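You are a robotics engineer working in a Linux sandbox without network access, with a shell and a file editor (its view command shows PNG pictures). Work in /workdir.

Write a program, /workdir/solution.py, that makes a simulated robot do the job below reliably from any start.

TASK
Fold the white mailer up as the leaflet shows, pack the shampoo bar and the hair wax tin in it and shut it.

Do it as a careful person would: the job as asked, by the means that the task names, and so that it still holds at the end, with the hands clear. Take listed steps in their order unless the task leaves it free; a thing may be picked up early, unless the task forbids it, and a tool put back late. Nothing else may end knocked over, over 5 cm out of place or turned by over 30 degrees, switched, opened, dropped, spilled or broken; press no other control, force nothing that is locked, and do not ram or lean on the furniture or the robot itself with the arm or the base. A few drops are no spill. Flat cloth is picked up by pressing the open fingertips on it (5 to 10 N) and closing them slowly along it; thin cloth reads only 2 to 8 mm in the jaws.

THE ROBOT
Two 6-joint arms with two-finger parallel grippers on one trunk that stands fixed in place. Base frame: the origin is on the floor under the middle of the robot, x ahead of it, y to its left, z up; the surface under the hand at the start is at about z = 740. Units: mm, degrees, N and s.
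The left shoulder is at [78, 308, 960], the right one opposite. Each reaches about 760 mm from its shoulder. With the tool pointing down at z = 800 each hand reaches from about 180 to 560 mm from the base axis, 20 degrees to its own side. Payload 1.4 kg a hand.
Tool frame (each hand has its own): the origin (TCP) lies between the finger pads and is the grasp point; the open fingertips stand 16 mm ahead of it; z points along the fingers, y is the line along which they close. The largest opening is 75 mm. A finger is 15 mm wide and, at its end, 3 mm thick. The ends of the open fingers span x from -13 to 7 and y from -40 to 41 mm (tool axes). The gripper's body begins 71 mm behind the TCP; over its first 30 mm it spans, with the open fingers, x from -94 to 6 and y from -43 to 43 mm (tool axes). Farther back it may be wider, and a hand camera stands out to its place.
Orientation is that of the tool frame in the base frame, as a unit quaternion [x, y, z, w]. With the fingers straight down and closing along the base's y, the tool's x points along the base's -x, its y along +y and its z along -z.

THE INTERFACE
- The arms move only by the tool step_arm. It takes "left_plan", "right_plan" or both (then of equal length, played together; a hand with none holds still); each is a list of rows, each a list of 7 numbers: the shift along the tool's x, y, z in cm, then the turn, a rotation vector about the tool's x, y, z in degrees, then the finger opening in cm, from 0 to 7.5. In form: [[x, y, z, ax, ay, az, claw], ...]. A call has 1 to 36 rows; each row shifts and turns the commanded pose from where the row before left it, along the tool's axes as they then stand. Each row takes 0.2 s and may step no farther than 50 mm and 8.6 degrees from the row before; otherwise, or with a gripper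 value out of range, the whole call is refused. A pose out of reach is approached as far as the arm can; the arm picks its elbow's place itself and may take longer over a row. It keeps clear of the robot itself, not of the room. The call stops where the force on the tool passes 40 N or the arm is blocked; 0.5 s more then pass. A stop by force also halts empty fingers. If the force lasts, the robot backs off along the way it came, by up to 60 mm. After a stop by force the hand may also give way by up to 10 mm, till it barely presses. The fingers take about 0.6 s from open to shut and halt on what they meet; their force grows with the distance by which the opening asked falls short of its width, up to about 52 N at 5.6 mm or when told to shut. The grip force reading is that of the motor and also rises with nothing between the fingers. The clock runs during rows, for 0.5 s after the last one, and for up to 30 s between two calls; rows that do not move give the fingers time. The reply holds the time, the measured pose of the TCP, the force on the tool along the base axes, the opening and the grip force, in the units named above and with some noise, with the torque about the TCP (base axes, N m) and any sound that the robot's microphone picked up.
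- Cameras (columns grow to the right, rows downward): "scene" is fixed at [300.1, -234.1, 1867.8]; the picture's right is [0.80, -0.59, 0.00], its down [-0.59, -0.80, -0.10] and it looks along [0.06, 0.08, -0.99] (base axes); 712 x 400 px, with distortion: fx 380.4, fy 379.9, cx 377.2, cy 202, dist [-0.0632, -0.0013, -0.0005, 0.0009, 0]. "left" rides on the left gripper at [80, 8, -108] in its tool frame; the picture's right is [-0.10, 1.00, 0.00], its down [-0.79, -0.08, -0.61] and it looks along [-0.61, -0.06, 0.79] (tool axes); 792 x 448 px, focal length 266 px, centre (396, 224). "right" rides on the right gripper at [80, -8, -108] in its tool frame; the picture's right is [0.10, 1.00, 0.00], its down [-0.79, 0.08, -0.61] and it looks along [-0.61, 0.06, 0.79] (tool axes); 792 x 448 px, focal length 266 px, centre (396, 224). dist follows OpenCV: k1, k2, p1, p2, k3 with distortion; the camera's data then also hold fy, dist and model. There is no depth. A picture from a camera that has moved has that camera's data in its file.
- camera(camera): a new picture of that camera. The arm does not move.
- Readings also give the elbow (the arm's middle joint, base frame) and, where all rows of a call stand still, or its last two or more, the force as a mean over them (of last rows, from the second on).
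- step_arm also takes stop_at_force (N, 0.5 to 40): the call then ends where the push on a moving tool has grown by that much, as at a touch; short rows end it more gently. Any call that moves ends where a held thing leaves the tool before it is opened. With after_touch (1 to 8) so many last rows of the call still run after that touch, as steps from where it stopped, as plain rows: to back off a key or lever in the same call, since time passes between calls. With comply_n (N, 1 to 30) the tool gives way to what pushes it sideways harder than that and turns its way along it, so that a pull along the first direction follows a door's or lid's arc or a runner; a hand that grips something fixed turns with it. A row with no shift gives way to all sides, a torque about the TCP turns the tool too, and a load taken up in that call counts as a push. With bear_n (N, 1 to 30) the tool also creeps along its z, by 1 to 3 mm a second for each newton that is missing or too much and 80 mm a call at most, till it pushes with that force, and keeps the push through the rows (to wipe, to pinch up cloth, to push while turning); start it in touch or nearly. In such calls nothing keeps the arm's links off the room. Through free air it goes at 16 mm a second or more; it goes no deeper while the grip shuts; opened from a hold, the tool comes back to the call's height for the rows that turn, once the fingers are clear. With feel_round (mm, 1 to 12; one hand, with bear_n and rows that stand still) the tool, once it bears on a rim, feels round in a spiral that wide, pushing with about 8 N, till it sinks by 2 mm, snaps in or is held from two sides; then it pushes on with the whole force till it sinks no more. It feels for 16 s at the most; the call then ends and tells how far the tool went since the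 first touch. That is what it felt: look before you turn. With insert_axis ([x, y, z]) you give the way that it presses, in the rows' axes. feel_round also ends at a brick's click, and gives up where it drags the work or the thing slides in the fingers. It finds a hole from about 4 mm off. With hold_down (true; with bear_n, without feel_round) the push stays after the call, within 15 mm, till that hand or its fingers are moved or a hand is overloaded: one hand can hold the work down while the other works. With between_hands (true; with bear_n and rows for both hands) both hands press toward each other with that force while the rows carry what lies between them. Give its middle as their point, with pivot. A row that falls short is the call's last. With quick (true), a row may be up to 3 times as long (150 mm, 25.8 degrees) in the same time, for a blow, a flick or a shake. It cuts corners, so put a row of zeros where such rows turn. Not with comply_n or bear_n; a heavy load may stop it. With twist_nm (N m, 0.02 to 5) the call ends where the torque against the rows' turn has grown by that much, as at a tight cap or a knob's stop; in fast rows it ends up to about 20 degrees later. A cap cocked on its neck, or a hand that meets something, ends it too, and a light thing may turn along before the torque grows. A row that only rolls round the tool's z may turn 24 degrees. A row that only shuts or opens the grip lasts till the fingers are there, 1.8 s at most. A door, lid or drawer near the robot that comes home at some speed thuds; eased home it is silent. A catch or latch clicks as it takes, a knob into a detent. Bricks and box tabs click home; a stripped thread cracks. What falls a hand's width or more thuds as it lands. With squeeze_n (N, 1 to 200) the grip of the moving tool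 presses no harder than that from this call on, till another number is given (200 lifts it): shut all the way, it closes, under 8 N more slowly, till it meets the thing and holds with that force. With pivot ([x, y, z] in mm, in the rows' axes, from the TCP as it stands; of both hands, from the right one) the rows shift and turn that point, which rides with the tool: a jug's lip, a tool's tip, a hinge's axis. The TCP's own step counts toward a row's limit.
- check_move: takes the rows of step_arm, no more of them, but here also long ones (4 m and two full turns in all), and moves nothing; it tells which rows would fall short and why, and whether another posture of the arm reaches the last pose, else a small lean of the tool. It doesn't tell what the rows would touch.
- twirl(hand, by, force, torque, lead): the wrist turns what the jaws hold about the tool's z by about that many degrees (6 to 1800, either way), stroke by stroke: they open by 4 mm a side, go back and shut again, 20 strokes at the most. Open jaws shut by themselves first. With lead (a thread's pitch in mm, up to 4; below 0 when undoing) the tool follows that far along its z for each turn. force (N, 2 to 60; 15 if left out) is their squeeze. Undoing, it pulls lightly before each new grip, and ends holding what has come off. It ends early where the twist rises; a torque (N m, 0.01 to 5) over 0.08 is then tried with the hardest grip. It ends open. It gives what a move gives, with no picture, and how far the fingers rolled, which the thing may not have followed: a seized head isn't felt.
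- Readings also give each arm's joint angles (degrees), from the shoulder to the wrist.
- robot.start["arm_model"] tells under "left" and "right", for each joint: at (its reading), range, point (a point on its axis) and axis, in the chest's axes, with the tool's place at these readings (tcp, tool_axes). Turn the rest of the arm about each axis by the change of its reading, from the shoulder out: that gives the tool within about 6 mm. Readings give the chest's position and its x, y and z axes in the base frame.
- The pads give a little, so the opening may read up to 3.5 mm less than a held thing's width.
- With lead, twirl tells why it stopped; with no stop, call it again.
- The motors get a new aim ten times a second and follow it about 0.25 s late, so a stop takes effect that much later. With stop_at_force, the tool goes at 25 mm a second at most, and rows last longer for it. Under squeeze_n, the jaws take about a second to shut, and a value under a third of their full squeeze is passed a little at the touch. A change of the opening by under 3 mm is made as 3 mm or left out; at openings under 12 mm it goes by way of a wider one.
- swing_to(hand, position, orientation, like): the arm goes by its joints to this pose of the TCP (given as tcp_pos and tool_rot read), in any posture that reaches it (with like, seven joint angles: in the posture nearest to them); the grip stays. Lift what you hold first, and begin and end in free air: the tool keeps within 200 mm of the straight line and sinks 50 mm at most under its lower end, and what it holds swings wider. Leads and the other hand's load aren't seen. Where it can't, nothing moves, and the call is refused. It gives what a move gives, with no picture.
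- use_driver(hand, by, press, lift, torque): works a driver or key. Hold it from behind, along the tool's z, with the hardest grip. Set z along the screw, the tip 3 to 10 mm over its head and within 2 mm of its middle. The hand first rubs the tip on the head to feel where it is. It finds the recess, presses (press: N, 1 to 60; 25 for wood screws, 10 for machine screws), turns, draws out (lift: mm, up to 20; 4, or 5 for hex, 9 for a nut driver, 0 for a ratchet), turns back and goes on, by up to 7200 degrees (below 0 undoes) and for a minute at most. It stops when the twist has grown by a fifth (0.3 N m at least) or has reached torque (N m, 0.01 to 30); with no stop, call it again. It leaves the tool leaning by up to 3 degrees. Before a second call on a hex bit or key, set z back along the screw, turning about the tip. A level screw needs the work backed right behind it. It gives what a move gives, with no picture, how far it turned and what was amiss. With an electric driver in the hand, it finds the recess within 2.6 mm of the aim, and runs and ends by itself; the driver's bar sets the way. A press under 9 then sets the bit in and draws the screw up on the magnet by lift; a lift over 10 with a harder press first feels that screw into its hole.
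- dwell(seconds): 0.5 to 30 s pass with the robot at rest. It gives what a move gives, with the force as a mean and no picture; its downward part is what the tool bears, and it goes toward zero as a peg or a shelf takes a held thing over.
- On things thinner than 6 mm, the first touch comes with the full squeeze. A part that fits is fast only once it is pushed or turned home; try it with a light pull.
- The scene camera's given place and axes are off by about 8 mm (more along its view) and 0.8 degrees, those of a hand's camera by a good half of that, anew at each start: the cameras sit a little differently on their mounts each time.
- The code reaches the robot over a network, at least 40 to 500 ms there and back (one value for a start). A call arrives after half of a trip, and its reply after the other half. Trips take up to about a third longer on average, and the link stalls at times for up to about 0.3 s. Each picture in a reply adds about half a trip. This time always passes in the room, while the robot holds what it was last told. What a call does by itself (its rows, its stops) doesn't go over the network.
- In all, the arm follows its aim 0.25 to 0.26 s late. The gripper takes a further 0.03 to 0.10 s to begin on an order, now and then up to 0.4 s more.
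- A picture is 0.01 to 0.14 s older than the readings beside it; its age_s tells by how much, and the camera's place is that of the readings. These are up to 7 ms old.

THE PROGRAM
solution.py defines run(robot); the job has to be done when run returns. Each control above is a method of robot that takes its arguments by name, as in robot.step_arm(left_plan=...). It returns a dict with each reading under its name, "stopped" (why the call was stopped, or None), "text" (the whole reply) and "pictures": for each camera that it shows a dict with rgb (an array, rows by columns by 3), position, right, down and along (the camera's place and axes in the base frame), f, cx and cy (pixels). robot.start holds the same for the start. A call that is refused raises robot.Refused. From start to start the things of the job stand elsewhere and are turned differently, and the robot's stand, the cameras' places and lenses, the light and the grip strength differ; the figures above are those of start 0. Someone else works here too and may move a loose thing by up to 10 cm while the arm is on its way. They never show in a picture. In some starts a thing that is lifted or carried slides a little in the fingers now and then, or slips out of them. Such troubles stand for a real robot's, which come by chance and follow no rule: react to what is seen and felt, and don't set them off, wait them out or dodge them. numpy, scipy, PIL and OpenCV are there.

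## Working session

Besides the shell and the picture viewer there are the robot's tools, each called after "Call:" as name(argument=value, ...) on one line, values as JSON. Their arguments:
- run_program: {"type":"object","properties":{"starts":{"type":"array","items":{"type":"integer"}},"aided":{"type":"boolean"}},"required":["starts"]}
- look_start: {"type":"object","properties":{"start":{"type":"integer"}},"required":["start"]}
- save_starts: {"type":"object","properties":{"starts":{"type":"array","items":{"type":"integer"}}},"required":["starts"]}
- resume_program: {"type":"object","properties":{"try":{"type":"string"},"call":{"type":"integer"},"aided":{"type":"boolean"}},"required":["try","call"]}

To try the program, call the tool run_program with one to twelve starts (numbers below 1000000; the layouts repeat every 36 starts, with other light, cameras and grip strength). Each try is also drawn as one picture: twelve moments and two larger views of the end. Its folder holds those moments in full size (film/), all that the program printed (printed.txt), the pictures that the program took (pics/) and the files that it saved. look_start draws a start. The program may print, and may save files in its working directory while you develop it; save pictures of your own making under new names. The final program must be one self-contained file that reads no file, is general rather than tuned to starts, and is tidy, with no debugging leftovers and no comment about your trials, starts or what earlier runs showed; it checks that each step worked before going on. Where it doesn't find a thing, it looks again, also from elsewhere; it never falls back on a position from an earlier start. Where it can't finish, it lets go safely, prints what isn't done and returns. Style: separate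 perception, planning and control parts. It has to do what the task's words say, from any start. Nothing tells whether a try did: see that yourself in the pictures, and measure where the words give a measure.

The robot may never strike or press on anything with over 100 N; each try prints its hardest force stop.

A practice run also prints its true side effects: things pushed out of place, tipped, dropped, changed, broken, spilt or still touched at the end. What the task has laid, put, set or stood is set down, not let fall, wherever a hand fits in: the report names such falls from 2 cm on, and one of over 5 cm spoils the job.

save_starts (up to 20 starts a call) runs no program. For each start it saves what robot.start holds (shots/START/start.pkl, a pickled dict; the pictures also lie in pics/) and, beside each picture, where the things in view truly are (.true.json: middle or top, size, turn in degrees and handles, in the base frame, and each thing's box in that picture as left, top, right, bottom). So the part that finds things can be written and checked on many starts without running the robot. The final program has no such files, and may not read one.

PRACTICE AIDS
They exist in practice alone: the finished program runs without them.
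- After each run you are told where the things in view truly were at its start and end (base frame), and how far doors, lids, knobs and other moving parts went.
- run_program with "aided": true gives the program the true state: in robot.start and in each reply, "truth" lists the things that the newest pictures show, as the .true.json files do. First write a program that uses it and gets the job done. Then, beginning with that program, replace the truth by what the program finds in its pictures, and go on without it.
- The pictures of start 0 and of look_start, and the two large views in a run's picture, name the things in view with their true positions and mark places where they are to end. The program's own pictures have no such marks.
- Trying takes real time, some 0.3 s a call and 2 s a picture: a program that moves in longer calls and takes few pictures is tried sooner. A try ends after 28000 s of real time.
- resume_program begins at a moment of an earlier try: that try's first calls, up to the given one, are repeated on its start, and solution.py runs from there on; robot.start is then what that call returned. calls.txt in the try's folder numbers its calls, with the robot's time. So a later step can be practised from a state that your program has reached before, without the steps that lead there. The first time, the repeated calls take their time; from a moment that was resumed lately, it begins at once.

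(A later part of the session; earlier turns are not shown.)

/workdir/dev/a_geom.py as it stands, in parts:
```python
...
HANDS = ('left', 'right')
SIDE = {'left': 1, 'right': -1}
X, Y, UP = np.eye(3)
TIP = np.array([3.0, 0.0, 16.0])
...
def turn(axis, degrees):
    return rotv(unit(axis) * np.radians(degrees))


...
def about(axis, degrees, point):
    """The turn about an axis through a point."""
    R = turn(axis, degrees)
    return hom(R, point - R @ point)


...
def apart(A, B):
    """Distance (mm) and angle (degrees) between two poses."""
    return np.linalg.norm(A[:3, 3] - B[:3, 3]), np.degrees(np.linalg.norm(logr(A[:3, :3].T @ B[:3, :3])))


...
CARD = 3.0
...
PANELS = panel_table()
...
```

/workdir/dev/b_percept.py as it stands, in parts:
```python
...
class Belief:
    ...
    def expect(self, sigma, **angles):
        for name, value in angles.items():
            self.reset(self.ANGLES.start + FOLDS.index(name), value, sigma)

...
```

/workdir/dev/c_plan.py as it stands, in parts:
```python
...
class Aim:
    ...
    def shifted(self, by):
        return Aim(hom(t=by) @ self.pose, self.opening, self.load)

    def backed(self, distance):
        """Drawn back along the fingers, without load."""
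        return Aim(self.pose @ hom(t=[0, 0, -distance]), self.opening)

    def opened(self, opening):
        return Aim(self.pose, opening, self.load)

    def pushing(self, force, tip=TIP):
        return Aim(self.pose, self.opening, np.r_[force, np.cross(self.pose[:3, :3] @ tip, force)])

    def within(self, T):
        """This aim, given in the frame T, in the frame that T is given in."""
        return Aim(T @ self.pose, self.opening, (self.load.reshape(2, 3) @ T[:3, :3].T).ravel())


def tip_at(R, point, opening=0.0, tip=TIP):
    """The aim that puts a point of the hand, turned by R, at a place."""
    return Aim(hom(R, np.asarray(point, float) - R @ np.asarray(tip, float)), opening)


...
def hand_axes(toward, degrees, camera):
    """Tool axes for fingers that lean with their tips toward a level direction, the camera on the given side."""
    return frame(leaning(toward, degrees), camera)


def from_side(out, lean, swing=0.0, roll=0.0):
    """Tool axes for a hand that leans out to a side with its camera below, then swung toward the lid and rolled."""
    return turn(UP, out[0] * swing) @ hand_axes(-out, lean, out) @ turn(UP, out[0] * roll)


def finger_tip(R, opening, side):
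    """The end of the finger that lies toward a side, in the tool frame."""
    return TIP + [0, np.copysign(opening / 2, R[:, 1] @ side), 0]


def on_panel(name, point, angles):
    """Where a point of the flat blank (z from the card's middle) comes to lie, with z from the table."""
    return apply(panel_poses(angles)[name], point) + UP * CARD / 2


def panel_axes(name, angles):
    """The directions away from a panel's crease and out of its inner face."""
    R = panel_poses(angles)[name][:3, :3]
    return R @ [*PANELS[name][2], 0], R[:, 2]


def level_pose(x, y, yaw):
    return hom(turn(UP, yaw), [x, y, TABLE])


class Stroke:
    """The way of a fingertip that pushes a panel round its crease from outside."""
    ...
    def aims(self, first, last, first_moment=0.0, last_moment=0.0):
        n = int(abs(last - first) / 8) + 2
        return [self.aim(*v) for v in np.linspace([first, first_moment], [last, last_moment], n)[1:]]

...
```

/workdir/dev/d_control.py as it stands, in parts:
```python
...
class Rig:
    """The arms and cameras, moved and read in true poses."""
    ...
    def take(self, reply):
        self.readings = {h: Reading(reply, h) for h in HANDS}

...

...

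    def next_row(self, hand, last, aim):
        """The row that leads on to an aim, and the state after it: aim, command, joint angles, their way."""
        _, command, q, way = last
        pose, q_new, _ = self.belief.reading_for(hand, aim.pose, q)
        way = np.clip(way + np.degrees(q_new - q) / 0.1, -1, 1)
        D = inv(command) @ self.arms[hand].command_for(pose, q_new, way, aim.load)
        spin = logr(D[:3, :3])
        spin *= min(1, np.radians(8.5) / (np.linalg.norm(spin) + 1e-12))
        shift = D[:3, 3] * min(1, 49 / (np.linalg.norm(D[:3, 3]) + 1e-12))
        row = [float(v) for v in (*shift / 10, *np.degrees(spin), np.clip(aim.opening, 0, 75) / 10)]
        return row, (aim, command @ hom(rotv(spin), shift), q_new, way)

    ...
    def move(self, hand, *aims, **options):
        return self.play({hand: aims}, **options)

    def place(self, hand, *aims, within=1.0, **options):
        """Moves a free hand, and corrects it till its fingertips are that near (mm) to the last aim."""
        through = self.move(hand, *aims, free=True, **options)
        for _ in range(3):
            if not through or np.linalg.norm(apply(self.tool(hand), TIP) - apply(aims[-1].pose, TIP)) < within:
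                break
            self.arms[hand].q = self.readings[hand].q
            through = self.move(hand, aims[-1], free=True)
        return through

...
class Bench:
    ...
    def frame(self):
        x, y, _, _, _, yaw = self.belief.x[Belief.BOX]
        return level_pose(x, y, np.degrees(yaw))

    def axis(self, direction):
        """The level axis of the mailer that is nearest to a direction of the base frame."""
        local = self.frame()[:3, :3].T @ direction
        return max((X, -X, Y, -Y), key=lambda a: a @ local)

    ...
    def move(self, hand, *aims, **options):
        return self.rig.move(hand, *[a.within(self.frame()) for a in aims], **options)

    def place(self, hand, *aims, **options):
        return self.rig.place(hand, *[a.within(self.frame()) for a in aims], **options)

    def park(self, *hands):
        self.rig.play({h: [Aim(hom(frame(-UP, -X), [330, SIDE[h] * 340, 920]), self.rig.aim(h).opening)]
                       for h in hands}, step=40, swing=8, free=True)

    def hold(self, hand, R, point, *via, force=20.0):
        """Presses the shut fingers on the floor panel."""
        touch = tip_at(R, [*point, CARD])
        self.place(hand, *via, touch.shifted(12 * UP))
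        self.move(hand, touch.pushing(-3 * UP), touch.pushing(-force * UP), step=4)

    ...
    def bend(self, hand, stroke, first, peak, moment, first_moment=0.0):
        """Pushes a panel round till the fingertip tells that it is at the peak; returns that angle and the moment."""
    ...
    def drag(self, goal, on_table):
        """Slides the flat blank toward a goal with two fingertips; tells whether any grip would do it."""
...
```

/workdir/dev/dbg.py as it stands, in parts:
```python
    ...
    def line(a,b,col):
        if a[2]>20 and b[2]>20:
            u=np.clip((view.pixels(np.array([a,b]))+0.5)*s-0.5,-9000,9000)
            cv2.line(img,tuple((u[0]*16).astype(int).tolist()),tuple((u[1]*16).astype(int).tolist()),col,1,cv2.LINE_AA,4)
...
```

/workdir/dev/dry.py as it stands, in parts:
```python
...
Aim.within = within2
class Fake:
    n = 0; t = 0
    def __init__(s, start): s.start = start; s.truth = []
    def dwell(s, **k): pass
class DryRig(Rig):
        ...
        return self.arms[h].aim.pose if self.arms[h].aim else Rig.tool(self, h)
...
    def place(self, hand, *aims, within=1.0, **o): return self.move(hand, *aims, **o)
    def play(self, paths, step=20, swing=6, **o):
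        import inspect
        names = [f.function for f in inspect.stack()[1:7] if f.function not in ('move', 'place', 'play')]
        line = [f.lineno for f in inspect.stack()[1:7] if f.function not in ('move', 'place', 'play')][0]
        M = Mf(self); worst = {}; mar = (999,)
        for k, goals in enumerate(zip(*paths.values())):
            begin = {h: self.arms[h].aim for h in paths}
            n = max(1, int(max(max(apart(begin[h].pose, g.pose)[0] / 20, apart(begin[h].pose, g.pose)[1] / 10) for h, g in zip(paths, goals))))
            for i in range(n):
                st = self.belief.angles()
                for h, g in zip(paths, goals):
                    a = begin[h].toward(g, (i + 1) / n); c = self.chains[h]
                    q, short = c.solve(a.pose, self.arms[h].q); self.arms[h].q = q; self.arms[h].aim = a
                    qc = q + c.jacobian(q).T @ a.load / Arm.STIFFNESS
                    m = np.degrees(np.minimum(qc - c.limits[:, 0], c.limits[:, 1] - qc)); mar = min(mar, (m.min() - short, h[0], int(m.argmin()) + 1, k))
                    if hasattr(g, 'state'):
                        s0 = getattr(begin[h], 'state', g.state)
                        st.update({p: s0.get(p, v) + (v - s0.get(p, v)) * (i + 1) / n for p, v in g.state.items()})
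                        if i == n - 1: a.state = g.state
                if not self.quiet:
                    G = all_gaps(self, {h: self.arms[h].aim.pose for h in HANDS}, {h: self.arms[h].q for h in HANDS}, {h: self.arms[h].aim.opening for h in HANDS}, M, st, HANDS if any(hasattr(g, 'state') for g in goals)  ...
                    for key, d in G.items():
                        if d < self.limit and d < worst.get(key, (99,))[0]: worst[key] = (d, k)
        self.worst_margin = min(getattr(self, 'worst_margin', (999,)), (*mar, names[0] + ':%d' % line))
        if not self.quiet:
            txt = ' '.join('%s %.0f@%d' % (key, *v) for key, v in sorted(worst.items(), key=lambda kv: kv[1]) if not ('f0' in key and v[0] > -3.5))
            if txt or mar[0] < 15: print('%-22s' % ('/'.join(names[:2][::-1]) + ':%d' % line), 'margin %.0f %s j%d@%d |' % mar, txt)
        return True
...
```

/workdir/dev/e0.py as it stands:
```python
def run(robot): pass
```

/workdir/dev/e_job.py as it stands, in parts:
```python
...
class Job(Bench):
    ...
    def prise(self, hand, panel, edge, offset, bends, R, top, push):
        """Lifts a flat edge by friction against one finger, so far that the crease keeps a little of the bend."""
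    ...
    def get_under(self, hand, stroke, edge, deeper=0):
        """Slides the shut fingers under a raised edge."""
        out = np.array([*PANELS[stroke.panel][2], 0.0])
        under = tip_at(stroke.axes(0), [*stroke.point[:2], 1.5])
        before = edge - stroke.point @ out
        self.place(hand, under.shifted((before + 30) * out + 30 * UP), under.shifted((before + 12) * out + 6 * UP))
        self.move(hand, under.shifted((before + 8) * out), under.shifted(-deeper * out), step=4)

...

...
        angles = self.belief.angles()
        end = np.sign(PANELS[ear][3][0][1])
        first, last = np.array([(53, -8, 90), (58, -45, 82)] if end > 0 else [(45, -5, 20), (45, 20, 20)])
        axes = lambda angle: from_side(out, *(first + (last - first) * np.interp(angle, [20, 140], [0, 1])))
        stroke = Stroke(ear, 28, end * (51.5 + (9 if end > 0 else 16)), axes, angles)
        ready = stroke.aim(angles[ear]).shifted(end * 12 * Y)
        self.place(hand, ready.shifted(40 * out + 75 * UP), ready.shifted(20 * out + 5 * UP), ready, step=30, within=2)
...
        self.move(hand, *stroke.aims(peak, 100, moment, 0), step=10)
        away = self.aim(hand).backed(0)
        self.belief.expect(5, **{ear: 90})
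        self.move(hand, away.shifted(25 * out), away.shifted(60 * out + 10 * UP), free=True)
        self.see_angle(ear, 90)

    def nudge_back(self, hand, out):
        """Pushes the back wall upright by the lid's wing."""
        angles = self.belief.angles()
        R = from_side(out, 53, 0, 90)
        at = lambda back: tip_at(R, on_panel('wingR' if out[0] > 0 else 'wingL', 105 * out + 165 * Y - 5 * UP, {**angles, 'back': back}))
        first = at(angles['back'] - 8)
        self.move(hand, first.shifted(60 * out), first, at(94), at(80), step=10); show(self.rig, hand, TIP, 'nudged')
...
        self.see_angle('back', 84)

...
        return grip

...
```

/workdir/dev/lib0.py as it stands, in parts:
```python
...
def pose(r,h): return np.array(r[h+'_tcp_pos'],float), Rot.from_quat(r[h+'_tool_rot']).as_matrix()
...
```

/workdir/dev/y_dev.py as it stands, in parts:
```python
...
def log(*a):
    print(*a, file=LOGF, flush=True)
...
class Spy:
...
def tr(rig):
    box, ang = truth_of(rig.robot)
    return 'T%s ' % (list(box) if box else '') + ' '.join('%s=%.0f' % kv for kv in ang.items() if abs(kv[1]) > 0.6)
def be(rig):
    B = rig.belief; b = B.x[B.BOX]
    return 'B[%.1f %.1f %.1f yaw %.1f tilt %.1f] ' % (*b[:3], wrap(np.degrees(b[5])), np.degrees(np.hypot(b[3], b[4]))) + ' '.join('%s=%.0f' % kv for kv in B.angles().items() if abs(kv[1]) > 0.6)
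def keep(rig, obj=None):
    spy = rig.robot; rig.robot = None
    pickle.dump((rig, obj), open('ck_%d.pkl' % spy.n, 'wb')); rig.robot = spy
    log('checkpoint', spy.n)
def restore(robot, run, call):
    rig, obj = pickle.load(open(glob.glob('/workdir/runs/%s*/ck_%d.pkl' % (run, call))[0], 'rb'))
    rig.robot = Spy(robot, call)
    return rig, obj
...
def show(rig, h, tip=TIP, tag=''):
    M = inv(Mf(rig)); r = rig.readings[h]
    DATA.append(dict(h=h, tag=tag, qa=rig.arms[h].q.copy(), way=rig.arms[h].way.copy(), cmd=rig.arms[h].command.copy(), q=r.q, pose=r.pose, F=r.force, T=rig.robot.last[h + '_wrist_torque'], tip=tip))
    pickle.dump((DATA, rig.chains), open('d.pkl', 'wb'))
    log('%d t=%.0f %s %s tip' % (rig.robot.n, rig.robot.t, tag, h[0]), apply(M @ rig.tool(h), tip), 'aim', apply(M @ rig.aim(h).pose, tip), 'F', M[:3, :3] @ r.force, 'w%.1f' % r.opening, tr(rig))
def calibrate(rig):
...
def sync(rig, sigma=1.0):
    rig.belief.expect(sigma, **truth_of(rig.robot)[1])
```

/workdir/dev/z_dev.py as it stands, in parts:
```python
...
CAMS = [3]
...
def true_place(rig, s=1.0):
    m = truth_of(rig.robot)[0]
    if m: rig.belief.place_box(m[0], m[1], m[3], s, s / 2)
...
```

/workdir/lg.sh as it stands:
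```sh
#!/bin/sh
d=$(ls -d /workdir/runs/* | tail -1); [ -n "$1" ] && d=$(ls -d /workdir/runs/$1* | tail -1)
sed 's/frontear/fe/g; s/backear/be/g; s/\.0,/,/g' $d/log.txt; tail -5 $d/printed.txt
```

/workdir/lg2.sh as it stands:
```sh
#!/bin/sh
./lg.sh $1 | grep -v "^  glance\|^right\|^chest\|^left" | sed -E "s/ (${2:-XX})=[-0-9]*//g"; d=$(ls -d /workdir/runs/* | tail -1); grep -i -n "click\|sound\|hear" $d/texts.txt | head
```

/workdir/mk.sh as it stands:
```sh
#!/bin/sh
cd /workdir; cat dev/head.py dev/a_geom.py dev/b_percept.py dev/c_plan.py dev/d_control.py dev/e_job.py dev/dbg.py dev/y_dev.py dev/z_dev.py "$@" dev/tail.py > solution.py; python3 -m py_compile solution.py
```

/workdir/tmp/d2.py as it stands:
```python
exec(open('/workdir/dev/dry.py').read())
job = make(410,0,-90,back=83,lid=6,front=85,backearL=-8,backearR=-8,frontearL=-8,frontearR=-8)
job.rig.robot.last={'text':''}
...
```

```bash
cd /workdir && python3 - <<'E'
p='dev/e_job.py'; s=open(p).read()
s=s[:s.index("    def beside(self, out):")]
s+='''    def fold_ear(self, hand, ear, out, peak=156):
        angles = self.belief.angles()
        end = np.sign(PANELS[ear][3][0][1])
        first, last = np.array([(53, -8, 90), (58, -45, 82)] if end > 0 else [(45, -5, 20), (45, 20, 20)])
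        axes = lambda angle: from_side(out, *(first + (last - first) * np.interp(angle, [20, 140], [0, 1])))
        stroke = Stroke(ear, 28, end * (51.5 + (9 if end > 0 else 16)), axes, angles)
        ready = stroke.aim(angles[ear]).shifted(end * 12 * Y)
        self.place(hand, ready.shifted(40 * out + 75 * UP), ready.shifted(20 * out + 5 * UP), ready, step=30, within=2)
        self.move(hand, *stroke.aims(angles[ear], 20, 0, 35), *stroke.aims(20, 70, 35, 45), step=8); show(self.rig, hand, TIP, 'ear70')
        reached, moment = self.bend(hand, stroke, 70, peak, 45, 45); show(self.rig, hand, TIP, 'reached %.0f M %.0f' % (reached, moment))
        self.rig.wait(7)
        self.move(hand, *stroke.aims(peak, 100, moment, 0), step=10)
        away = self.aim(hand).backed(0)
        self.belief.expect(5, **{ear: 90})
        self.move(hand, away.shifted(25 * out), away.shifted(60 * out + 10 * UP), free=True)
        self.see_angle(ear, 90)

    def nudge_back(self, hand, out):
        """Pushes the back wall upright by the lid's wing."""
        angles = self.belief.angles()
        R = from_side(out, 53, 0, 90)
        at = lambda back: tip_at(R, on_panel('wingR' if out[0] > 0 else 'wingL', 105 * out + 165 * Y - 5 * UP, {**angles, 'back': back}))
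        first = at(angles['back'] - 8)
        self.move(hand, first.shifted(60 * out), first, at(94), at(80), step=10); show(self.rig, hand, TIP, 'nudged')
        self.move(hand, at(76), at(76).shifted(60 * out), at(95).shifted(70 * out), free=True)
        self.see_angle('back', 84)

    def straddle_ears(self, hand, out):
        """Closes the fingers on both ears of a side, which sets them in line."""
        grip = tip_at(hand_axes(Y, 38, -Y), 80 * out + 14 * Y + 13 * UP)
        wide = grip.shifted(-8 * out).opened(56)
        self.place(hand, wide.backed(45).shifted(60 * UP), wide.backed(45).shifted(15 * UP), wide, step=30, within=2)
        self.move(hand, grip.opened(20), grip.opened(5), rest=2); show(self.rig, hand, TIP, 'straddled')
        return grip

    def take_ears(self, hand, out):
        """Pulls the back wall upright by its ear, and clamps the two ears together."""
        back = self.belief.angles()['back']
        grip = self.straddle_ears(hand, out)
        self.move(hand, grip, squeeze_n=6, rest=3)
        grip = grip.within(about(X, 90 - back, np.array([0, 51.5, CARD / 2])))
        self.move(hand, grip, grip.pushing(-6 * UP), step=4); show(self.rig, hand, TIP, 'dragged')
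        self.move(hand, grip.pushing(-6 * UP), squeeze_n=30, rest=3)
        self.move(hand, grip.pushing(-12 * UP)); show(self.rig, hand, TIP, 'clamped')
        self.belief.expect(2, back=90)

    def raise_side(self, hand, holder, tag, out):
        axes = lambda angle: turn(Y, out[0] * np.interp(angle, [20, 90], [55, 20])) @ hand_axes(Y, np.interp(angle, [20, 90], [0, 34]), -Y)
        far = Stroke('outer' + tag, 110, -15, axes, {})
        pressed = self.aim(holder)
        tipped = lambda angle: pressed.backed(0).pushing(-3 * UP).within(about(-out[0] * Y, angle, -83 * out))
        self.move(holder, tipped(0), tipped(8), step=8); show(self.rig, holder, TIP, 'tipped')
        self.glance(hand)
        self.get_under(hand, far, 209.8); show(self.rig, hand, TIP, 'under')
        self.move(holder, tipped(0), pressed.within(about(out[0] * Y, 3, -83 * out)), step=8); show(self.rig, holder, TIP, 'down')
        self.glance(hand)
        for a, b in ((5, 15), (15, 25), (25, 40), (40, 60), (60, 80), (80, 95)):
            self.move(hand, *far.aims(a, b, 150 * (a > 5), 150), step=12); show(self.rig, hand, TIP, 'o%d' % b)
        self.move(holder, pressed)

    def roll_over(self, hand, tag, out):
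        outer, top, inner = (name + tag for name in ('outer', 'top', 'inner'))

        def rolled(angle, moment):
            state = {outer: 90, top: min(0.75 * angle, 85), inner: angle - min(0.75 * angle, 85)}
            point = on_panel(inner, out * (151.1 + 42) - 2 * UP, state)
            R = turn(Y, out[0] * np.interp(angle, [20, 90], [20, 0])) @ hand_axes(Y, 34, -Y)
            opening = (np.interp(angle, [115, 150], [100, 87]) - point @ out) * np.interp(angle, [45, 75], [0, 1])
            tip = finger_tip(R, opening, -out)
            aim = tip_at(R, point, opening, tip)
            along, normal = panel_axes(inner, state)
            aim = aim.pushing((normal + along * np.interp(angle, [45, 90], [0, 0.5])) * moment / 45, tip)
            aim.state = state
            return aim

        for a in (45, 60, 75, 90, 105, 120, 135, 150, 165):
            self.move(hand, *[rolled(b, 160 * np.interp(b, [115, 150], [1, 0])) for b in (a - 7, a)], step=6)
            show(self.rig, hand, finger_tip(self.aim(hand).pose[:3, :3], self.aim(hand).opening, -out), 'roll %d' % a)
        shut = tip_at(hand_axes(Y, 34, -Y), 80 * out + 22 * UP)
        self.move(hand, shut, squeeze_n=7, rest=6); show(self.rig, hand, TIP, 'shut')
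        self.belief.expect(3, **{outer: 90, top: 90, inner: 90})
        self.checkpoint()
        for f in (6, 12):
            self.move(hand, shut.pushing(-f * UP)); show(self.rig, hand, TIP, 'down %d' % f)

    def take_front(self, hand):
        """Takes the front wall between the fingers, near the hand's own end of it, and stands it upright."""
        s, angles = -SIDE[hand], self.belief.angles()
        upright = tip_at(hand_axes(-s * X, 28, s * X), [s * 48, -51.5, 33], 30)
        grip = upright.within(about(X, 90 - angles['front'], np.array([0, -51.5, CARD / 2])))
        self.place(hand, grip.backed(40).shifted(30 * UP), grip.backed(40), grip, step=30, within=2)
        self.move(hand, grip.opened(0), squeeze_n=30, rest=4)
        self.move(hand, upright.opened(0))
        self.belief.expect(2, front=90)
        return upright.opened(0)

    def release(self, hand):
        eased = self.aim(hand).backed(0)
        self.move(hand, eased, eased.opened(30), rest=2)
        self.move(hand, eased.opened(30).backed(45), eased.opened(30).backed(45).shifted(40 * UP), free=True)

    def fold_sides(self):
        grip = self.take_front('left'); show(self.rig, 'left', TIP, 'pinched')
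        self.move('left', grip.pushing(-18 * UP))
        self.glance('right')
        for ear in ('backearR', 'frontearR'):
            self.fold_ear('right', ear, X)
        self.nudge_back('right', X)
        self.checkpoint()
        self.take_ears('right', X)
        self.release('left')
        self.glance('left')
        self.checkpoint()
        self.move('left', self.aim('left').shifted(-90 * X))
        for ear in ('backearL', 'frontearL'):
            self.fold_ear('left', ear, -X)
        self.straddle_ears('left', -X)
        self.release('left')
        self.checkpoint()
        self.raise_side('left', 'right', 'L', -X)
        self.checkpoint()
        self.roll_over('left', 'L', -X)
'''
open(p,'w').write(s)
p='dev/d_control.py'; s=open(p).read()
s=s.replace('''    def next_row(self, hand, last, aim):''','''    def wait(self, seconds):
        self.take(self.robot.dwell(seconds=seconds))

    def next_row(self, hand, last, aim):''')
open(p,'w').write(s)
p='dev/dry.py'; s=open(p).read()
s=s.replace("    def place(self, hand, *aims, within","    def wait(self, s): pass\n    def place(self, hand, *aims, within")
open(p,'w').write(s)
E
sed -i "s/job.fold_side('right')/job.fold_sides()/" tmp/d2.py; ./mk.sh dev/e0.py; python3 tmp/d2.py
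```

```text
fold_sides/take_front:1166 margin 60 l j3@0 | l:f1-front -5@0
fold_sides/fold_ear:1081 margin 26 r j4@0 | r:f1-backearR 1@2
fold_sides/fold_ear:1082 margin 36 r j5@3 | r:f0-backearR -4@0 r:f1-backearR -1@3
fold_sides/fold_ear:1081 margin 39 r j5@0 | r:f1-frontearR -2@2
fold_sides/fold_ear:1082 margin 43 r j5@10 | r:f1-frontearR -5@2 r:f0-frontearR -4@4
fold_ear/bend:932      margin 42 r j5@7 | r:body-wingR 6@3 r:rod-wingR 6@9
fold_sides/fold_ear:1085 margin 42 r j5@0 | r:body-wingR 6@7 r:rod-wingR 6@1
fold_sides/nudge_back:1097 margin 27 r j4@0 | r:f1-wingR 5@3
take_ears/straddle_ears:1106 margin 54 r j3@0 | r:f1-backearR 1@1 r:f1-frontearR 1@1
fold_sides/take_ears:1113 margin 54 r j3@0 | r:f1-frontearR -1@0
fold_sides/take_ears:1115 margin 47 r j3@1 | r:f1-frontearR -1@0 r:f4-front 4@0
fold_sides/take_ears:1116 margin 47 r j3@0 | r:f1-frontearR -1@0 r:f4-front 4@0
fold_sides/take_ears:1117 margin 46 r j3@0 | r:f1-frontearR -1@0 r:f4-front 4@0
fold_sides/release:1172 margin 60 l j3@0 | l:rod-tuck 4@0
fold_sides/fold_ear:1081 margin 36 l j5@0 | l:f1-backearL 4@2
fold_sides/fold_ear:1082 margin 37 l j5@3 | l:f0-backearL -4@0 r:f1-frontearR -1@0 r:f1-backearR -1@0 r:f4-front 4@0
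fold_ear/bend:932      margin 30 l j4@8 | r:f1-frontearR -1@0 r:f1-backearR -1@0 l:body-wingL 3@10 r:f4-front 4@0
fold_sides/fold_ear:1085 margin 30 l j4@1 | r:f1-frontearR -1@0 r:f1-backearR -1@0 r:f4-front 4@0 l:body-wingL 6@0
fold_sides/fold_ear:1081 margin 39 l j5@0 | l:f1-frontearL -2@2
fold_sides/fold_ear:1082 margin 43 l j5@10 | l:body-wingL -6@10 l:f1-frontearL -5@2 l:f0-frontearL -4@5 r:f1-frontearR -1@0 r:f1-backearR -1@0 r:f4-front 4@0
fold_ear/bend:932      margin 42 l j5@7 | l:body-wingL -8@1 l:body-lid -7@5 r:f1-frontearR -1@0 r:f1-backearR -1@0 r:f4-front 4@0 l:rod-wingL 5@10
fold_sides/fold_ear:1085 margin 42 l j5@0 | l:body-wingL -8@7 l:body-lid -7@5 r:f1-frontearR -1@0 r:f1-backearR -1@0 r:f4-front 4@0 l:rod-wingL 5@0
fold_sides/fold_ear:1088 margin 43 l j5@1 | l:body-wingL -9@0
fold_sides/straddle_ears:1105 margin 44 l j3@0 | l:f3-lid -1@2 l:f4-wingL -1@2
fold_sides/straddle_ears:1106 margin 54 l j3@0 | l:f4-lid -1@1 l:f4-wingL -1@1 l:f2-frontearL 1@1
fold_sides/release:1172 margin 54 l j3@0 | l:f4-lid -1@0 l:f4-wingL -1@0 l:f3-wingL -1@1 l:f2-frontearL 1@0
fold_sides/raise_side:1125 margin 42 r j3@1 | r:f1-frontearR -7@1 r:f1-backearR -3@1 r:f4-front 4@0 r:body-front 5@1
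fold_sides/raise_side:1128 margin 47 r j3@0 | r:f2-frontearR -4@1 r:f1-backearR -4@1 r:f4-frontearR -2@0 r:body-front 3@1 r:f4-front 4@0
fold_sides/raise_side:1131 margin 32 l j5@1 | r:f2-frontearR -4@0 r:f1-backearR -4@0 r:body-front 3@0
fold_sides/raise_side:1131 margin 32 l j5@0 | r:f2-frontearR -4@0 r:f1-backearR -4@0 r:body-front 3@0
fold_sides/raise_side:1131 margin 38 l j5@0 | r:f2-frontearR -4@0 r:f1-backearR -4@0 r:body-front 3@0
fold_sides/raise_side:1131 margin 47 l j5@0 | r:f2-frontearR -4@0 r:f1-backearR -4@0 r:body-front 3@0
fold_sides/raise_side:1131 margin 45 l j3@2 | r:f2-frontearR -4@0 r:f1-backearR -4@0 r:body-front 3@0
fold_sides/raise_side:1131 margin 45 l j3@0 | r:f2-frontearR -4@0 r:f1-backearR -4@0 r:body-front 3@0
fold_sides/raise_side:1132 margin 46 r j3@0 | r:f4-frontearR -2@0 r:f1-backearR -1@0 r:f4-front 4@0
fold_sides/roll_over:1150 margin 54 l j3@0 | l:f4-tuck -3@1 r:f4-frontearR -2@0 r:f1-backearR -1@0 l:f3-tuck -1@0 r:f4-front 4@0
fold_sides/roll_over:1150 margin 57 l j3@0 | l:f4-tuck -3@1 l:body-tuck -2@0 r:f4-frontearR -2@0 r:f1-backearR -1@0 r:f4-front 4@0
fold_sides/roll_over:1150 margin 57 l j3@1 | l:f4-tuck -2@0 l:f3-tuck -2@1 r:f4-frontearR -2@0 r:f1-backearR -1@0 r:f4-front 4@0
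fold_sides/roll_over:1150 margin 58 l j3@0 | r:f4-frontearR -2@0 r:f1-backearR -1@0 l:f3-tuck -0@1 l:f4-tuck -0@0 r:f4-front 4@0
fold_sides/roll_over:1150 margin 58 l j3@1 | r:f4-frontearR -2@0 r:f1-backearR -1@0 l:f4-tuck 1@0 l:f3-tuck 1@1 l:f4-lid 2@1 r:f4-front 4@0
fold_sides/roll_over:1150 margin 57 l j3@1 | r:f4-frontearR -2@0 r:f1-backearR -1@0 l:f3-lid 2@0 l:body-tuck 2@0 r:f4-front 4@0
fold_sides/roll_over:1150 margin 57 l j3@1 | r:f4-frontearR -2@0 r:f1-backearR -1@0 l:f4-lid 3@0 l:f4-wingL 3@1 r:f4-front 4@0 l:body-tuck 4@0
fold_sides/roll_over:1150 margin 57 l j3@1 | r:f4-frontearR -2@0 r:f1-backearR -1@0 l:f1-outerL 2@1 l:f1-topL 2@1 l:f3-wingL 3@0 l:f4-lid 3@0 l:f3-lid 4@1 r:f4-front 4@0
fold_sides/roll_over:1150 margin 56 l j3@1 | r:f4-frontearR -2@0 r:f1-backearR -1@0 l:f2-outerL 2@0 l:f1-topL 2@0 l:f1-outerL 2@1 l:f3-lid 4@0 l:f4-wingL 4@0 r:f4-front 4@0 l:f4-lid 4@1 l:f3-wingL 4@1 l:f1-frontearL 5@1
fold_sides/roll_over:1153 margin 55 l j3@0 | l:f4-wingL 4@0 l:f4-lid 4@0
fold_sides/roll_over:1157 margin 54 l j3@0 | l:f1-topL -5@0 l:f1-innerL -5@0 l:f1-outerL -5@0 l:f4-wingL 4@0 l:f4-lid 4@0
fold_sides/roll_over:1157 margin 53 l j3@0 | l:f1-topL -5@0 l:f1-innerL -5@0 l:f1-outerL -5@0 l:f4-wingL 4@0 l:f4-lid 4@0
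```

```bash
cd /workdir && python3 - <<'E'
p='dev/e_job.py'; s=open(p).read()
s=s.replace('''    def raise_side(self, hand''','''    def lean_lid(self, hand, out):
        """Bends the lid back a little, out of the hands' way."""
        R = from_side(out, 60, -65)
        at = lambda lid: tip_at(R, on_panel('lid', 30 * out + 190 * Y + 5 * UP, {'back': 90, 'lid': lid}))
        self.move(hand, at(25), at(0), at(-20), at(-38), rest=12); show(self.rig, hand, TIP, 'leant')
        self.move(hand, at(0), at(0).shifted(110 * out - 30 * Y), free=True)
        self.see_angle('lid', -18)

    def raise_side(self, hand''')
s=s.replace('''        self.move('left', self.aim('left').shifted(-90 * X))
''','''        self.lean_lid('left', -X)
''')
open(p,'w').write(s)
p='dev/dry.py'; s=open(p).read()
s=s.replace("if not ('f0' in key and v[0] > -3.5))","if not ('f0' in key and v[0] > -3.5) and not (key[2:4] in ('f1','f2','f4') and key[0] == HOLD[0] and key.endswith(('earR', 'front'))))")
s=s.replace("class Fake:","HOLD = ['r']\nclass Fake:")
open(p,'w').write(s)
E
./mk.sh dev/e0.py; python3 tmp/d2.py
```

```text
fold_sides/take_front:1174 margin 60 l j3@0 | l:f1-front -5@0
fold_sides/fold_ear:1082 margin 36 r j5@3 | r:f0-backearR -4@0
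fold_sides/fold_ear:1082 margin 43 r j5@10 | r:f0-frontearR -4@4
fold_ear/bend:932      margin 42 r j5@7 | r:body-wingR 6@3 r:rod-wingR 6@9
fold_sides/fold_ear:1085 margin 42 r j5@0 | r:body-wingR 6@7 r:rod-wingR 6@1
fold_sides/nudge_back:1097 margin 27 r j4@0 | r:f1-wingR 5@3
fold_sides/release:1180 margin 60 l j3@0 | l:rod-tuck 4@0
fold_sides/lean_lid:1124 margin 40 l j3@0 | l:f4-tuck -18@3 l:body-tuck -10@2 l:f1-lid -7@2 l:f3-lid -4@3 l:f4-wingL 5@3
fold_sides/lean_lid:1125 margin 27 l j3@1 | l:body-tuck -10@0 l:f1-lid -6@0
fold_sides/fold_ear:1081 margin 34 l j3@0 | l:f1-backearL 4@2
fold_sides/fold_ear:1082 margin 37 l j5@3 | l:f0-backearL -4@0
fold_sides/fold_ear:1081 margin 39 l j5@0 | l:f1-frontearL -2@2
fold_sides/fold_ear:1082 margin 43 l j5@10 | l:f1-frontearL -5@2 l:f0-frontearL -4@5
fold_sides/straddle_ears:1106 margin 54 l j3@0 | l:f2-frontearL 1@1
fold_sides/release:1180 margin 54 l j3@0 | l:f2-frontearL 1@0
fold_sides/raise_side:1133 margin 42 r j3@1 | r:body-front 5@1
fold_sides/raise_side:1136 margin 47 r j3@0 | r:body-front 3@1
fold_sides/raise_side:1139 margin 32 l j5@1 | r:body-front 3@0
fold_sides/raise_side:1139 margin 32 l j5@0 | r:body-front 3@0
fold_sides/raise_side:1139 margin 38 l j5@0 | r:body-front 3@0
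fold_sides/raise_side:1139 margin 47 l j5@0 | r:body-front 3@0
fold_sides/raise_side:1139 margin 45 l j3@2 | r:body-front 3@0
fold_sides/raise_side:1139 margin 45 l j3@0 | r:body-front 3@0
fold_sides/roll_over:1158 margin 57 l j3@1 | l:f1-outerL 2@1 l:f1-topL 2@1
fold_sides/roll_over:1158 margin 56 l j3@1 | l:f2-outerL 2@0 l:f1-topL 2@0 l:f1-outerL 2@1 l:f1-frontearL 5@1
fold_sides/roll_over:1161 margin 55 l j3@0 | l:f1-frontearL -2@0
fold_sides/roll_over:1165 margin 54 l j3@0 | l:f1-topL -5@0 l:f1-innerL -5@0 l:f1-outerL -5@0 l:f1-frontearL -2@0
fold_sides/roll_over:1165 margin 53 l j3@0 | l:f1-topL -5@0 l:f1-innerL -5@0 l:f1-outerL -5@0 l:f1-frontearL -2@0
```

```bash
cd /workdir && cat > dev/e7.py <<'E'
def run(robot):
    rig, _ = restore(robot, '039', 146); CAMS[0] = 2
    job = Job(rig); sync(rig); true_place(rig)
    job.fold_sides()
    keep(rig)
E
./mk.sh dev/e7.py
```

```text
(no output)
```

Call:
resume_program(try="039_start26", call=146, aided=true)

```text
start 26: the program ran to its end; ended at 459 s after 97 calls; force stops 0; side effects: order box right front ear is still touched; order box left front ear is still touched; order box right back ear is still touched; picture: runs/054_start26/film.png
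truly, at the start (base frame, mm): white mailer middle [343.0, -45.0, 741.0], turned -167.0 degrees; shampoo bar middle [443.0, 338.0, 750.0], turned 104.0 degrees; white mailer inside top [344.0, -49.0, 743.0], turned -167.0 degrees; hair wax tin middle [366.0, -389.0, 749.0], turned 51.0 degrees; white mailer front wall middle [325.0, 35.0, 741.0], turned to 0.0 degrees (shut 90.0, open 0.0); white mailer left front ear middle [425.0, 56.0, 741.0], turned to -0.0 degrees (shut 90.0, open 0.0); white mailer right front ear middle [225.0, 12.0, 741.0], turned to -0.0 degrees (shut 90.0, open 0.0); white mailer lid middle [378.0, -203.0, 741.0], turned to -0.0 degrees (shut 90.0, open 0.0); white mailer right lid wing middle [286.0, -224.0, 741.0], turned to 0.0 degrees (shut 90.0, open 0.0); white mailer tuck flap middle [395.0, -278.0, 741.0], turned to -0.0 degrees (shut 90.0, open 0.0); white mailer back wall middle [361.0, -125.0, 741.0], turned to -0.0 degrees (shut 90.0, open 0.0); white mailer right back ear middle [260.0, -146.0, 741.0], turned to 0.0 degrees (shut 90.0, open 0.0); white mailer left outer wall middle [454.0, -20.0, 741.0], turned to -0.0 degrees (shut 90.0, open 0.0); white mailer right outer wall middle [232.0, -69.0, 741.0], turned to -0.0 degrees (shut 90.0, open 0.0); white mailer left lid wing middle [470.0, -183.0, 741.0], turned to 0.0 degrees (shut 90.0, open 0.0); white mailer left wall top middle [487.0, -13.0, 741.0], turned to -0.0 degrees (shut 90.0, open 0.0)
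truly, at the end (base frame, mm): white mailer middle [414.0, -5.0, 741.0], turned -90.0 degrees; shampoo bar middle [443.0, 338.0, 750.0], turned 104.0 degrees; white mailer inside top [418.0, -5.0, 743.0], turned -90.0 degrees; hair wax tin middle [366.0, -389.0, 749.0], turned 51.0 degrees; white mailer left front ear middle [384.0, 75.0, 771.0], turned to 89.8 degrees (shut 90.0, open 0.0); white mailer right back ear middle [442.0, -84.0, 769.0], turned to 90.7 degrees (shut 90.0, open 0.0); white mailer right front ear middle [385.0, -84.0, 771.0], turned to 90.8 degrees (shut 90.0, open 0.0); white mailer right outer wall middle [414.0, -119.0, 742.0], turned to 1.0 degrees (shut 90.0, open 0.0); white mailer left back ear middle [450.0, 94.0, 770.0], turned to 36.1 degrees (shut 90.0, open 0.0); white mailer left outer wall middle [413.0, 109.0, 742.0], turned to 0.4 degrees (shut 90.0, open 0.0); white mailer right wall top middle [414.0, -153.0, 743.0], turned to 0.0 degrees (shut 90.0, open 0.0); white mailer left wall top middle [413.0, 143.0, 743.0], turned to 18.8 degrees (shut 90.0, open 0.0); white mailer front wall middle [362.0, -5.0, 772.0], turned to 88.9 degrees (shut 90.0, open 0.0); white mailer back wall middle [464.0, -5.0, 772.0], turned to 92.8 degrees (shut 90.0, open 0.0); white mailer left inner wall middle [413.0, 174.0, 754.0], turned to -0.8 degrees (shut 90.0, open 0.0); white mailer left lid wing middle [474.0, 90.0, 851.0], turned to -0.0 degrees (shut 90.0, open 0.0)
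truly, parts that move: white mailer front wall turns from 90 (shut) to 0 (open) degrees: 0 at the start, 0 to 91.4 on the way, 88.9 at the end; white mailer left front ear turns from 90 (shut) to 0 (open) degrees: -0 at the start, -8.9 to 172 on the way, 89.8 at the end; white mailer right front ear turns from 90 (shut) to 0 (open) degrees: -0 at the start, -8.9 to 159.9 on the way, 90.8 at the end; white mailer lid turns from 90 (shut) to 0 (open) degrees: -0 at the start, -34.4 to 6.8 on the way, -16.1 at the end; white mailer right lid wing turns from 90 (shut) to 0 (open) degrees: 0 at the start, 0 to 0.7 on the way, 0.7 at the end; white mailer tuck flap turns from 90 (shut) to 0 (open) degrees: -0 at the start, -0 to 0.1 on the way, 0.1 at the end; white mailer back wall turns from 90 (shut) to 0 (open) degrees: -0 at the start, -0 to 92.8 on the way, 92.8 at the end; white mailer right back ear turns from 90 (shut) to 0 (open) degrees: 0 at the start, -8 to 159.4 on the way, 90.7 at the end
```

```bash
cd /workdir && ./lg2.sh "" "wingR|wingL|tuck"
```

```text
152 t=259 pinched l tip [-46.5 -50.   35.2] aim [-48.  -51.5  33. ] F [-1.7 -5.2  2. ] w2.7 T[415, -1, 742, -91, 0] front=89 feL=-9 back=81 beL=-8 lid=7 feR=-9
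157 t=271 ear70 r tip [91.5 29.8 14.1] aim [92.4 28.  14.5] F [ 1.1  3.3 -2.4] w0.0 T[415, -1, 742, -91, 0] beR=66 front=89 feL=-9 feR=-9 back=82 beL=-8
158 t=274 reached 155 M 45 r tip [56.5 38.6 11.1] aim [55.6 39.  12.7] F [ 1.9 -4.3  3.5] w0.0 T[415, -1, 742, -91, 0] beR=158 front=89 feL=-9 back=71 feR=-9 lid=7
  see 163 beR 94.5 T[415, -1, 742, -91, 0] front=89 feL=-9 beR=94 feR=-9 back=71 beL=-8
166 t=295 ear70 r tip [ 91.7 -24.8  18.6] aim [ 92.4 -26.4  17.8] F [ 2.7 -1.9  2.1] w0.0 T[415, -1, 742, -91, 0] feR=78 front=90 feL=-9 beR=94 back=71 beL=-8
167 t=299 reached 159 M 45 r tip [ 55.9 -39.5  18.4] aim [ 55.6 -37.5  17.6] F [ 0.9 -0.6 -0.7] w0.0 T[415, -1, 742, -91, 0] feR=160 front=90 feL=-9 beR=94 back=71 beL=-8
  see 172 feR 94.9 T[415, -1, 742, -91, 0] front=89 feL=-9 feR=95 beR=94 back=71 beL=-8
173 t=318 nudged r tip [103.6  70.3 112.7] aim [105.   70.  113.7] F [ 0.3 -6.9  1.7] w0.0 T[415, -1, 742, -91, 0] front=89 feL=-9 beR=94 lid=7 back=85 beL=-8 feR=95
  see 176 back 84.9 T[415, -1, 742, -91, 0] front=89 feL=-9 back=85 beL=-8 feR=95 lid=7
checkpoint 176
179 t=330 straddled r tip [79.7 14.9 14.1] aim [80. 14. 13.] F [-0.3 -0.5 -1.3] w6.1 T[415, -1, 742, -91, 0] beR=92 feR=93 front=90 feL=-9 back=85 beL=-8
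181 t=334 dragged r tip [79.3 10.6  6.9] aim [80.  13.1  9.6] F [0.2 0.8 4.4] w2.7 T[415, -1, 741, -91, 0] beR=90 feR=90 front=90 feL=-9 back=93 outerL=1 beL=-8
183 t=337 clamped r tip [79.   8.7  4.5] aim [80.  13.1  9.6] F [-2.2  0.7  9.1] w2.3 T[415, -1, 741, -91, 0] beR=90 feR=90 outerR=1 front=90 feL=-9 back=93 outerL=1 beL=-8
checkpoint 186
187 t=350 leant l tip [-25.   86.7 122.5] aim [-30.   95.3 126.6] F [-0.2 -5.5  0.9] w0.0 T[416, -1, 741, -91, 0] beR=90 feR=90 outerR=1 lid=-34 back=93 front=90 beL=-8
  see 190 lid -16.2 T[416, -1, 741, -91, 0] beR=90 feR=90 outerR=1 back=93 front=90 lid=-16 beL=-8 feL=-9
193 t=362 ear70 l tip [-94.1  30.9  11.2] aim [-92.4  25.8   9.3] F [-3.1  4.  -2. ] w0.0 T[416, -1, 741, -91, 0] beL=58 beR=90 feR=90 outerR=1 feL=-9 back=93 front=90
194 t=365 reached 240 M 45 l tip [-76.3  56.2   8.5] aim [-55.6  36.9   9.8] F [-6.8 -5.3  5.4] w0.0 T[418, -3, 741, -92, 0] beL=70 beR=90 feR=90 outerR=1 back=93 front=89
  see 199 beL 36.2 T[412, -6, 741, -88, 0] beR=92 feR=93 outerR=1 beL=36 back=93 front=85 feL=-9
204 t=388 ear70 l tip [-92.1 -20.5  21.1] aim [-92.4 -27.7  19.6] F [-1.6 -3.7  0.7] w0.0 T[416, -4, 741, -91, 0] feL=85 beR=91 feR=91 outerR=1 beL=36 back=93 front=91
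205 t=392 reached 160 M 45 l tip [-54.2 -40.2  18.8] aim [-55.6 -38.8  18.6] F [-0.   4.4 -2.2] w0.0 T[416, -4, 741, -91, 0] feL=172 beR=91 feR=91 outerR=1 front=91 beL=36 back=93
  see 210 feL 102.3 T[415, -4, 741, -91, 0] beR=91 feR=91 outerR=1 feL=102 beL=36 back=93 front=91
214 t=414 straddled l tip [-80.7  12.2  12.3] aim [-80.  14.  13.] F [-0.6 -0.4 -0.9] w4.2 T[415, -4, 741, -91, 0] beR=91 feR=91 feL=92 beL=36 outerR=1 back=93 front=91
checkpoint 216
217 t=420 tipped r tip [79.8 11.7  8.4] aim [78.4 13.1 10.4] F [-4.9  3.   0. ] w2.3 T[414, -5, 751, -90, 7] beR=91 feR=91 outerR=7 feL=92 beL=36 back=93 front=91
222 t=428 under l tip [-192.7  -15.1    2. ] aim [-193.2  -15.     1.5] F [-3.3  5.5 -3.6] w0.0 T[413, -5, 751, -90, 7] beR=91 feR=91 outerR=7 back=93 front=91 beL=36
223 t=431 down r tip [76.8  7.   4.4] aim [76.5 13.1  9.3] F [ 2.4 -4.  13.1] w2.7 T[414, -5, 741, -90, 0] beR=91 innerL=8 feR=91 outerR=1 topL=9 back=92 outerL=2 front=85 beL=36
225 t=432 o15 l tip [-189.6  -16.4   27. ] aim [-190.2  -15.    27.1] F [-2.   2.7 -4.3] w0.0 T[414, -5, 741, -90, 0] beR=91 innerL=14 feR=91 outerR=1 topL=21 back=92 outerL=2 front=85 beL=36
226 t=434 o25 l tip [-184.6  -15.7   43.4] aim [-184.2  -15.    45.3] F [-3.2  4.2 -2. ] w0.0 T[414, -5, 741, -90, 0] beR=91 feR=91 outerR=1 innerL=14 topL=35 back=92 front=85 outerL=2 beL=36
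227 t=435 o40 l tip [-164.2  -14.7   76.1] aim [-169.4  -15.    69.9] F [-0.8  2.  -0.9] w0.0 T[414, -5, 741, -90, 0] beR=91 feR=91 outerR=1 innerL=-1 topL=19 back=93 front=85 beL=36
228 t=437 o60 l tip [-134.5  -14.9  100.4] aim [-140.8  -15.    95.3] F [-0.1  2.3 -0.2] w0.0 T[414, -5, 741, -90, 0] beR=91 feR=91 outerR=1 back=93 front=85 feL=92 innerL=-1 beL=36
229 t=439 o80 l tip [-98.6 -15.4 112.6] aim [-105.3  -15.   109.3] F [-3.3 -2.9  1.4] w0.0 T[414, -5, 741, -90, 0] beR=91 feR=91 outerR=1 back=93 front=85 feL=92 beL=36
230 t=440 o95 l tip [-69.7 -15.3 113.3] aim [-76.6 -15.  111.3] F [-1.6 -1.9 -0.6] w0.0 T[414, -5, 741, -90, 0] beR=91 feR=91 outerR=1 back=93 feL=92 front=85 lid=-16 beL=36
checkpoint 231
232 t=443 roll 45 l tip [-41.6  -8.8  93.7] aim [-51.1  -0.   99.4] F [-1.3 -0.9  2.3] w0.0 T[414, -5, 741, -90, 0] beR=91 feR=91 outerR=1 feL=92 lid=-16 back=93 front=85 beL=36
233 t=445 roll 60 l tip [-35.7  -9.4  83.5] aim [-43.   -0.   90.1] F [-3.6 -4.6  1.5] w28.9 T[414, -5, 741, -90, 0] beR=91 feR=91 outerR=1 feL=92 lid=-16 front=85 back=93 beL=36
234 t=446 roll 75 l tip [-30.6 -10.6  70.6] aim [-37.5  -0.   79.2] F [-2.8 -3.   1.6] w62.7 T[414, -5, 741, -90, 0] beR=91 feR=91 outerR=1 feL=92 beL=36 front=85 back=93 lid=-16
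235 t=448 roll 90 l tip [-31.7 -12.4  56.5] aim [-34.9  -0.   67.2] F [-0.9 -1.8  0.1] w65.7 T[414, -5, 741, -90, 0] beR=91 feR=91 outerR=1 feL=92 beL=36 front=85 back=93 lid=-16
236 t=449 roll 105 l tip [-39.6 -15.4  39.8] aim [-35.4  -0.   55. ] F [0.7 0.7 1.5] w65.7 T[414, -5, 741, -90, 0] beR=91 feL=92 feR=91 outerR=1 beL=36 front=85 back=93 topL=19
237 t=451 roll 120 l tip [-48.2 -14.8  28.8] aim [-39.1  -0.   43.9] F [1.4 0.4 2.5] w58.5 T[414, -5, 741, -90, 0] feL=92 beR=91 feR=91 outerR=1 beL=36 front=85 topL=19 back=93
238 t=452 roll 135 l tip [-53.9 -10.7  24.6] aim [-45.3  -0.   34.9] F [-1.  -1.2  0.6] w47.9 T[414, -5, 741, -90, 0] feL=92 beR=91 feR=91 outerR=1 beL=36 topL=19 front=85 back=93
239 t=453 roll 150 l tip [-53.4  -2.2  26.4] aim [-53.7  -0.   27.8] F [1.  1.1 0.6] w33.8 T[414, -5, 741, -90, 0] beR=91 feL=92 feR=91 outerR=1 beL=36 front=85 topL=19 back=93
240 t=454 roll 165 l tip [-63.7  -2.6  21. ] aim [-63.6  -0.   23.1] F [ 0.3 -0.4  2. ] w23.6 T[414, -5, 741, -90, 0] feL=92 beR=91 feR=91 outerR=1 beL=36 topL=19 front=85 back=93
241 t=456 shut l tip [-80.5  -1.9  21.8] aim [-80.  -0.  22.] F [1.7 1.6 0. ] w2.3 T[414, -5, 741, -90, 0] feL=92 beR=91 feR=91 outerR=1 beL=36 topL=19 front=85 back=93
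checkpoint 241
242 t=458 down 6 l tip [-81.   -3.   20.7] aim [-80.  -0.  22.] F [-0.6 -0.9  4. ] w2.3 T[414, -5, 741, -90, 0] feL=92 beR=91 feR=91 outerR=1 beL=36 topL=19 front=86 back=93
243 t=459 down 12 l tip [-81.9  -2.8  17.9] aim [-80.  -0.  22.] F [1.8 2.6 8.4] w2.3 T[414, -5, 741, -90, 0] feL=90 beR=91 feR=91 outerR=1 beL=36 topL=19 front=89 back=93 innerL=-1
checkpoint 243
```

```bash
cd /workdir && cat > dev/e7.py <<'E'
def run(robot):
    rig = Rig(Spy(robot)); CAMS[0] = 1
    calibrate(rig)
    job = Job(rig); job.park(*HANDS)
    for _ in range(3):
        job.glance('scene')
        now = job.frame(); yaw = np.degrees(np.arctan2(now[1, 0], now[0, 0]))
        goal = level_pose(405, 0, 178 if abs(yaw) > 90 else 2)
        far, turned = apart(now, goal)
        if far < 25 and turned < 9: break
        job.drag(goal, lambda P: True); log('dragged', be(rig), tr(rig))
    keep(rig)
    near = job.axis(-X)
    pusher, holder = ('right', 'left') if job.axis(-Y) @ Y > 0 else ('left', 'right')
    R = hand_axes(Y, 52, near)
    job.hold(holder, R, (0, -25), tip_at(R, [0, -70, 70]), force=22)
    job.prise(pusher, 'back', 265.7, 0, {'lid': 12, 'tuck': 4}, hand_axes(-Y, 7, near), 30, 4.5)
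    job.see_angle('back', 3)
    axes = lambda angle: hand_axes(-Y, np.interp(angle, [30, 75, 110], [46, 55, 48]), near)
    far = Stroke('back', 206, 0, axes, {})
    job.get_under(pusher, far, 265.7)
    job.move(pusher, *far.aims(2, 20, 0, 300), *far.aims(20, 108, 300, 300), step=12); show(rig, pusher, TIP, 'far')
    job.move(pusher, *far.aims(108, 74, 300, 0), step=15)
    stroke = Stroke('back', 50, 0, axes, {})
    job.move(pusher, stroke.aim(74), step=12); show(rig, pusher, TIP, 'slid')
    a = 74
    for peak, wait in ((115, 15), (136, 15)):
        job.move(pusher, *stroke.aims(a, peak, 130 * (a > 70), 140), step=8)
        rig.wait(wait); show(rig, pusher, TIP, 'waited')
        a = 45
        job.move(pusher, *stroke.aims(peak, a, 140, 0), step=10); show(rig, pusher, TIP, 'back')
        job.see_angle('back', 70)
E
./mk.sh dev/e7.py
```

```text
(no output)
```

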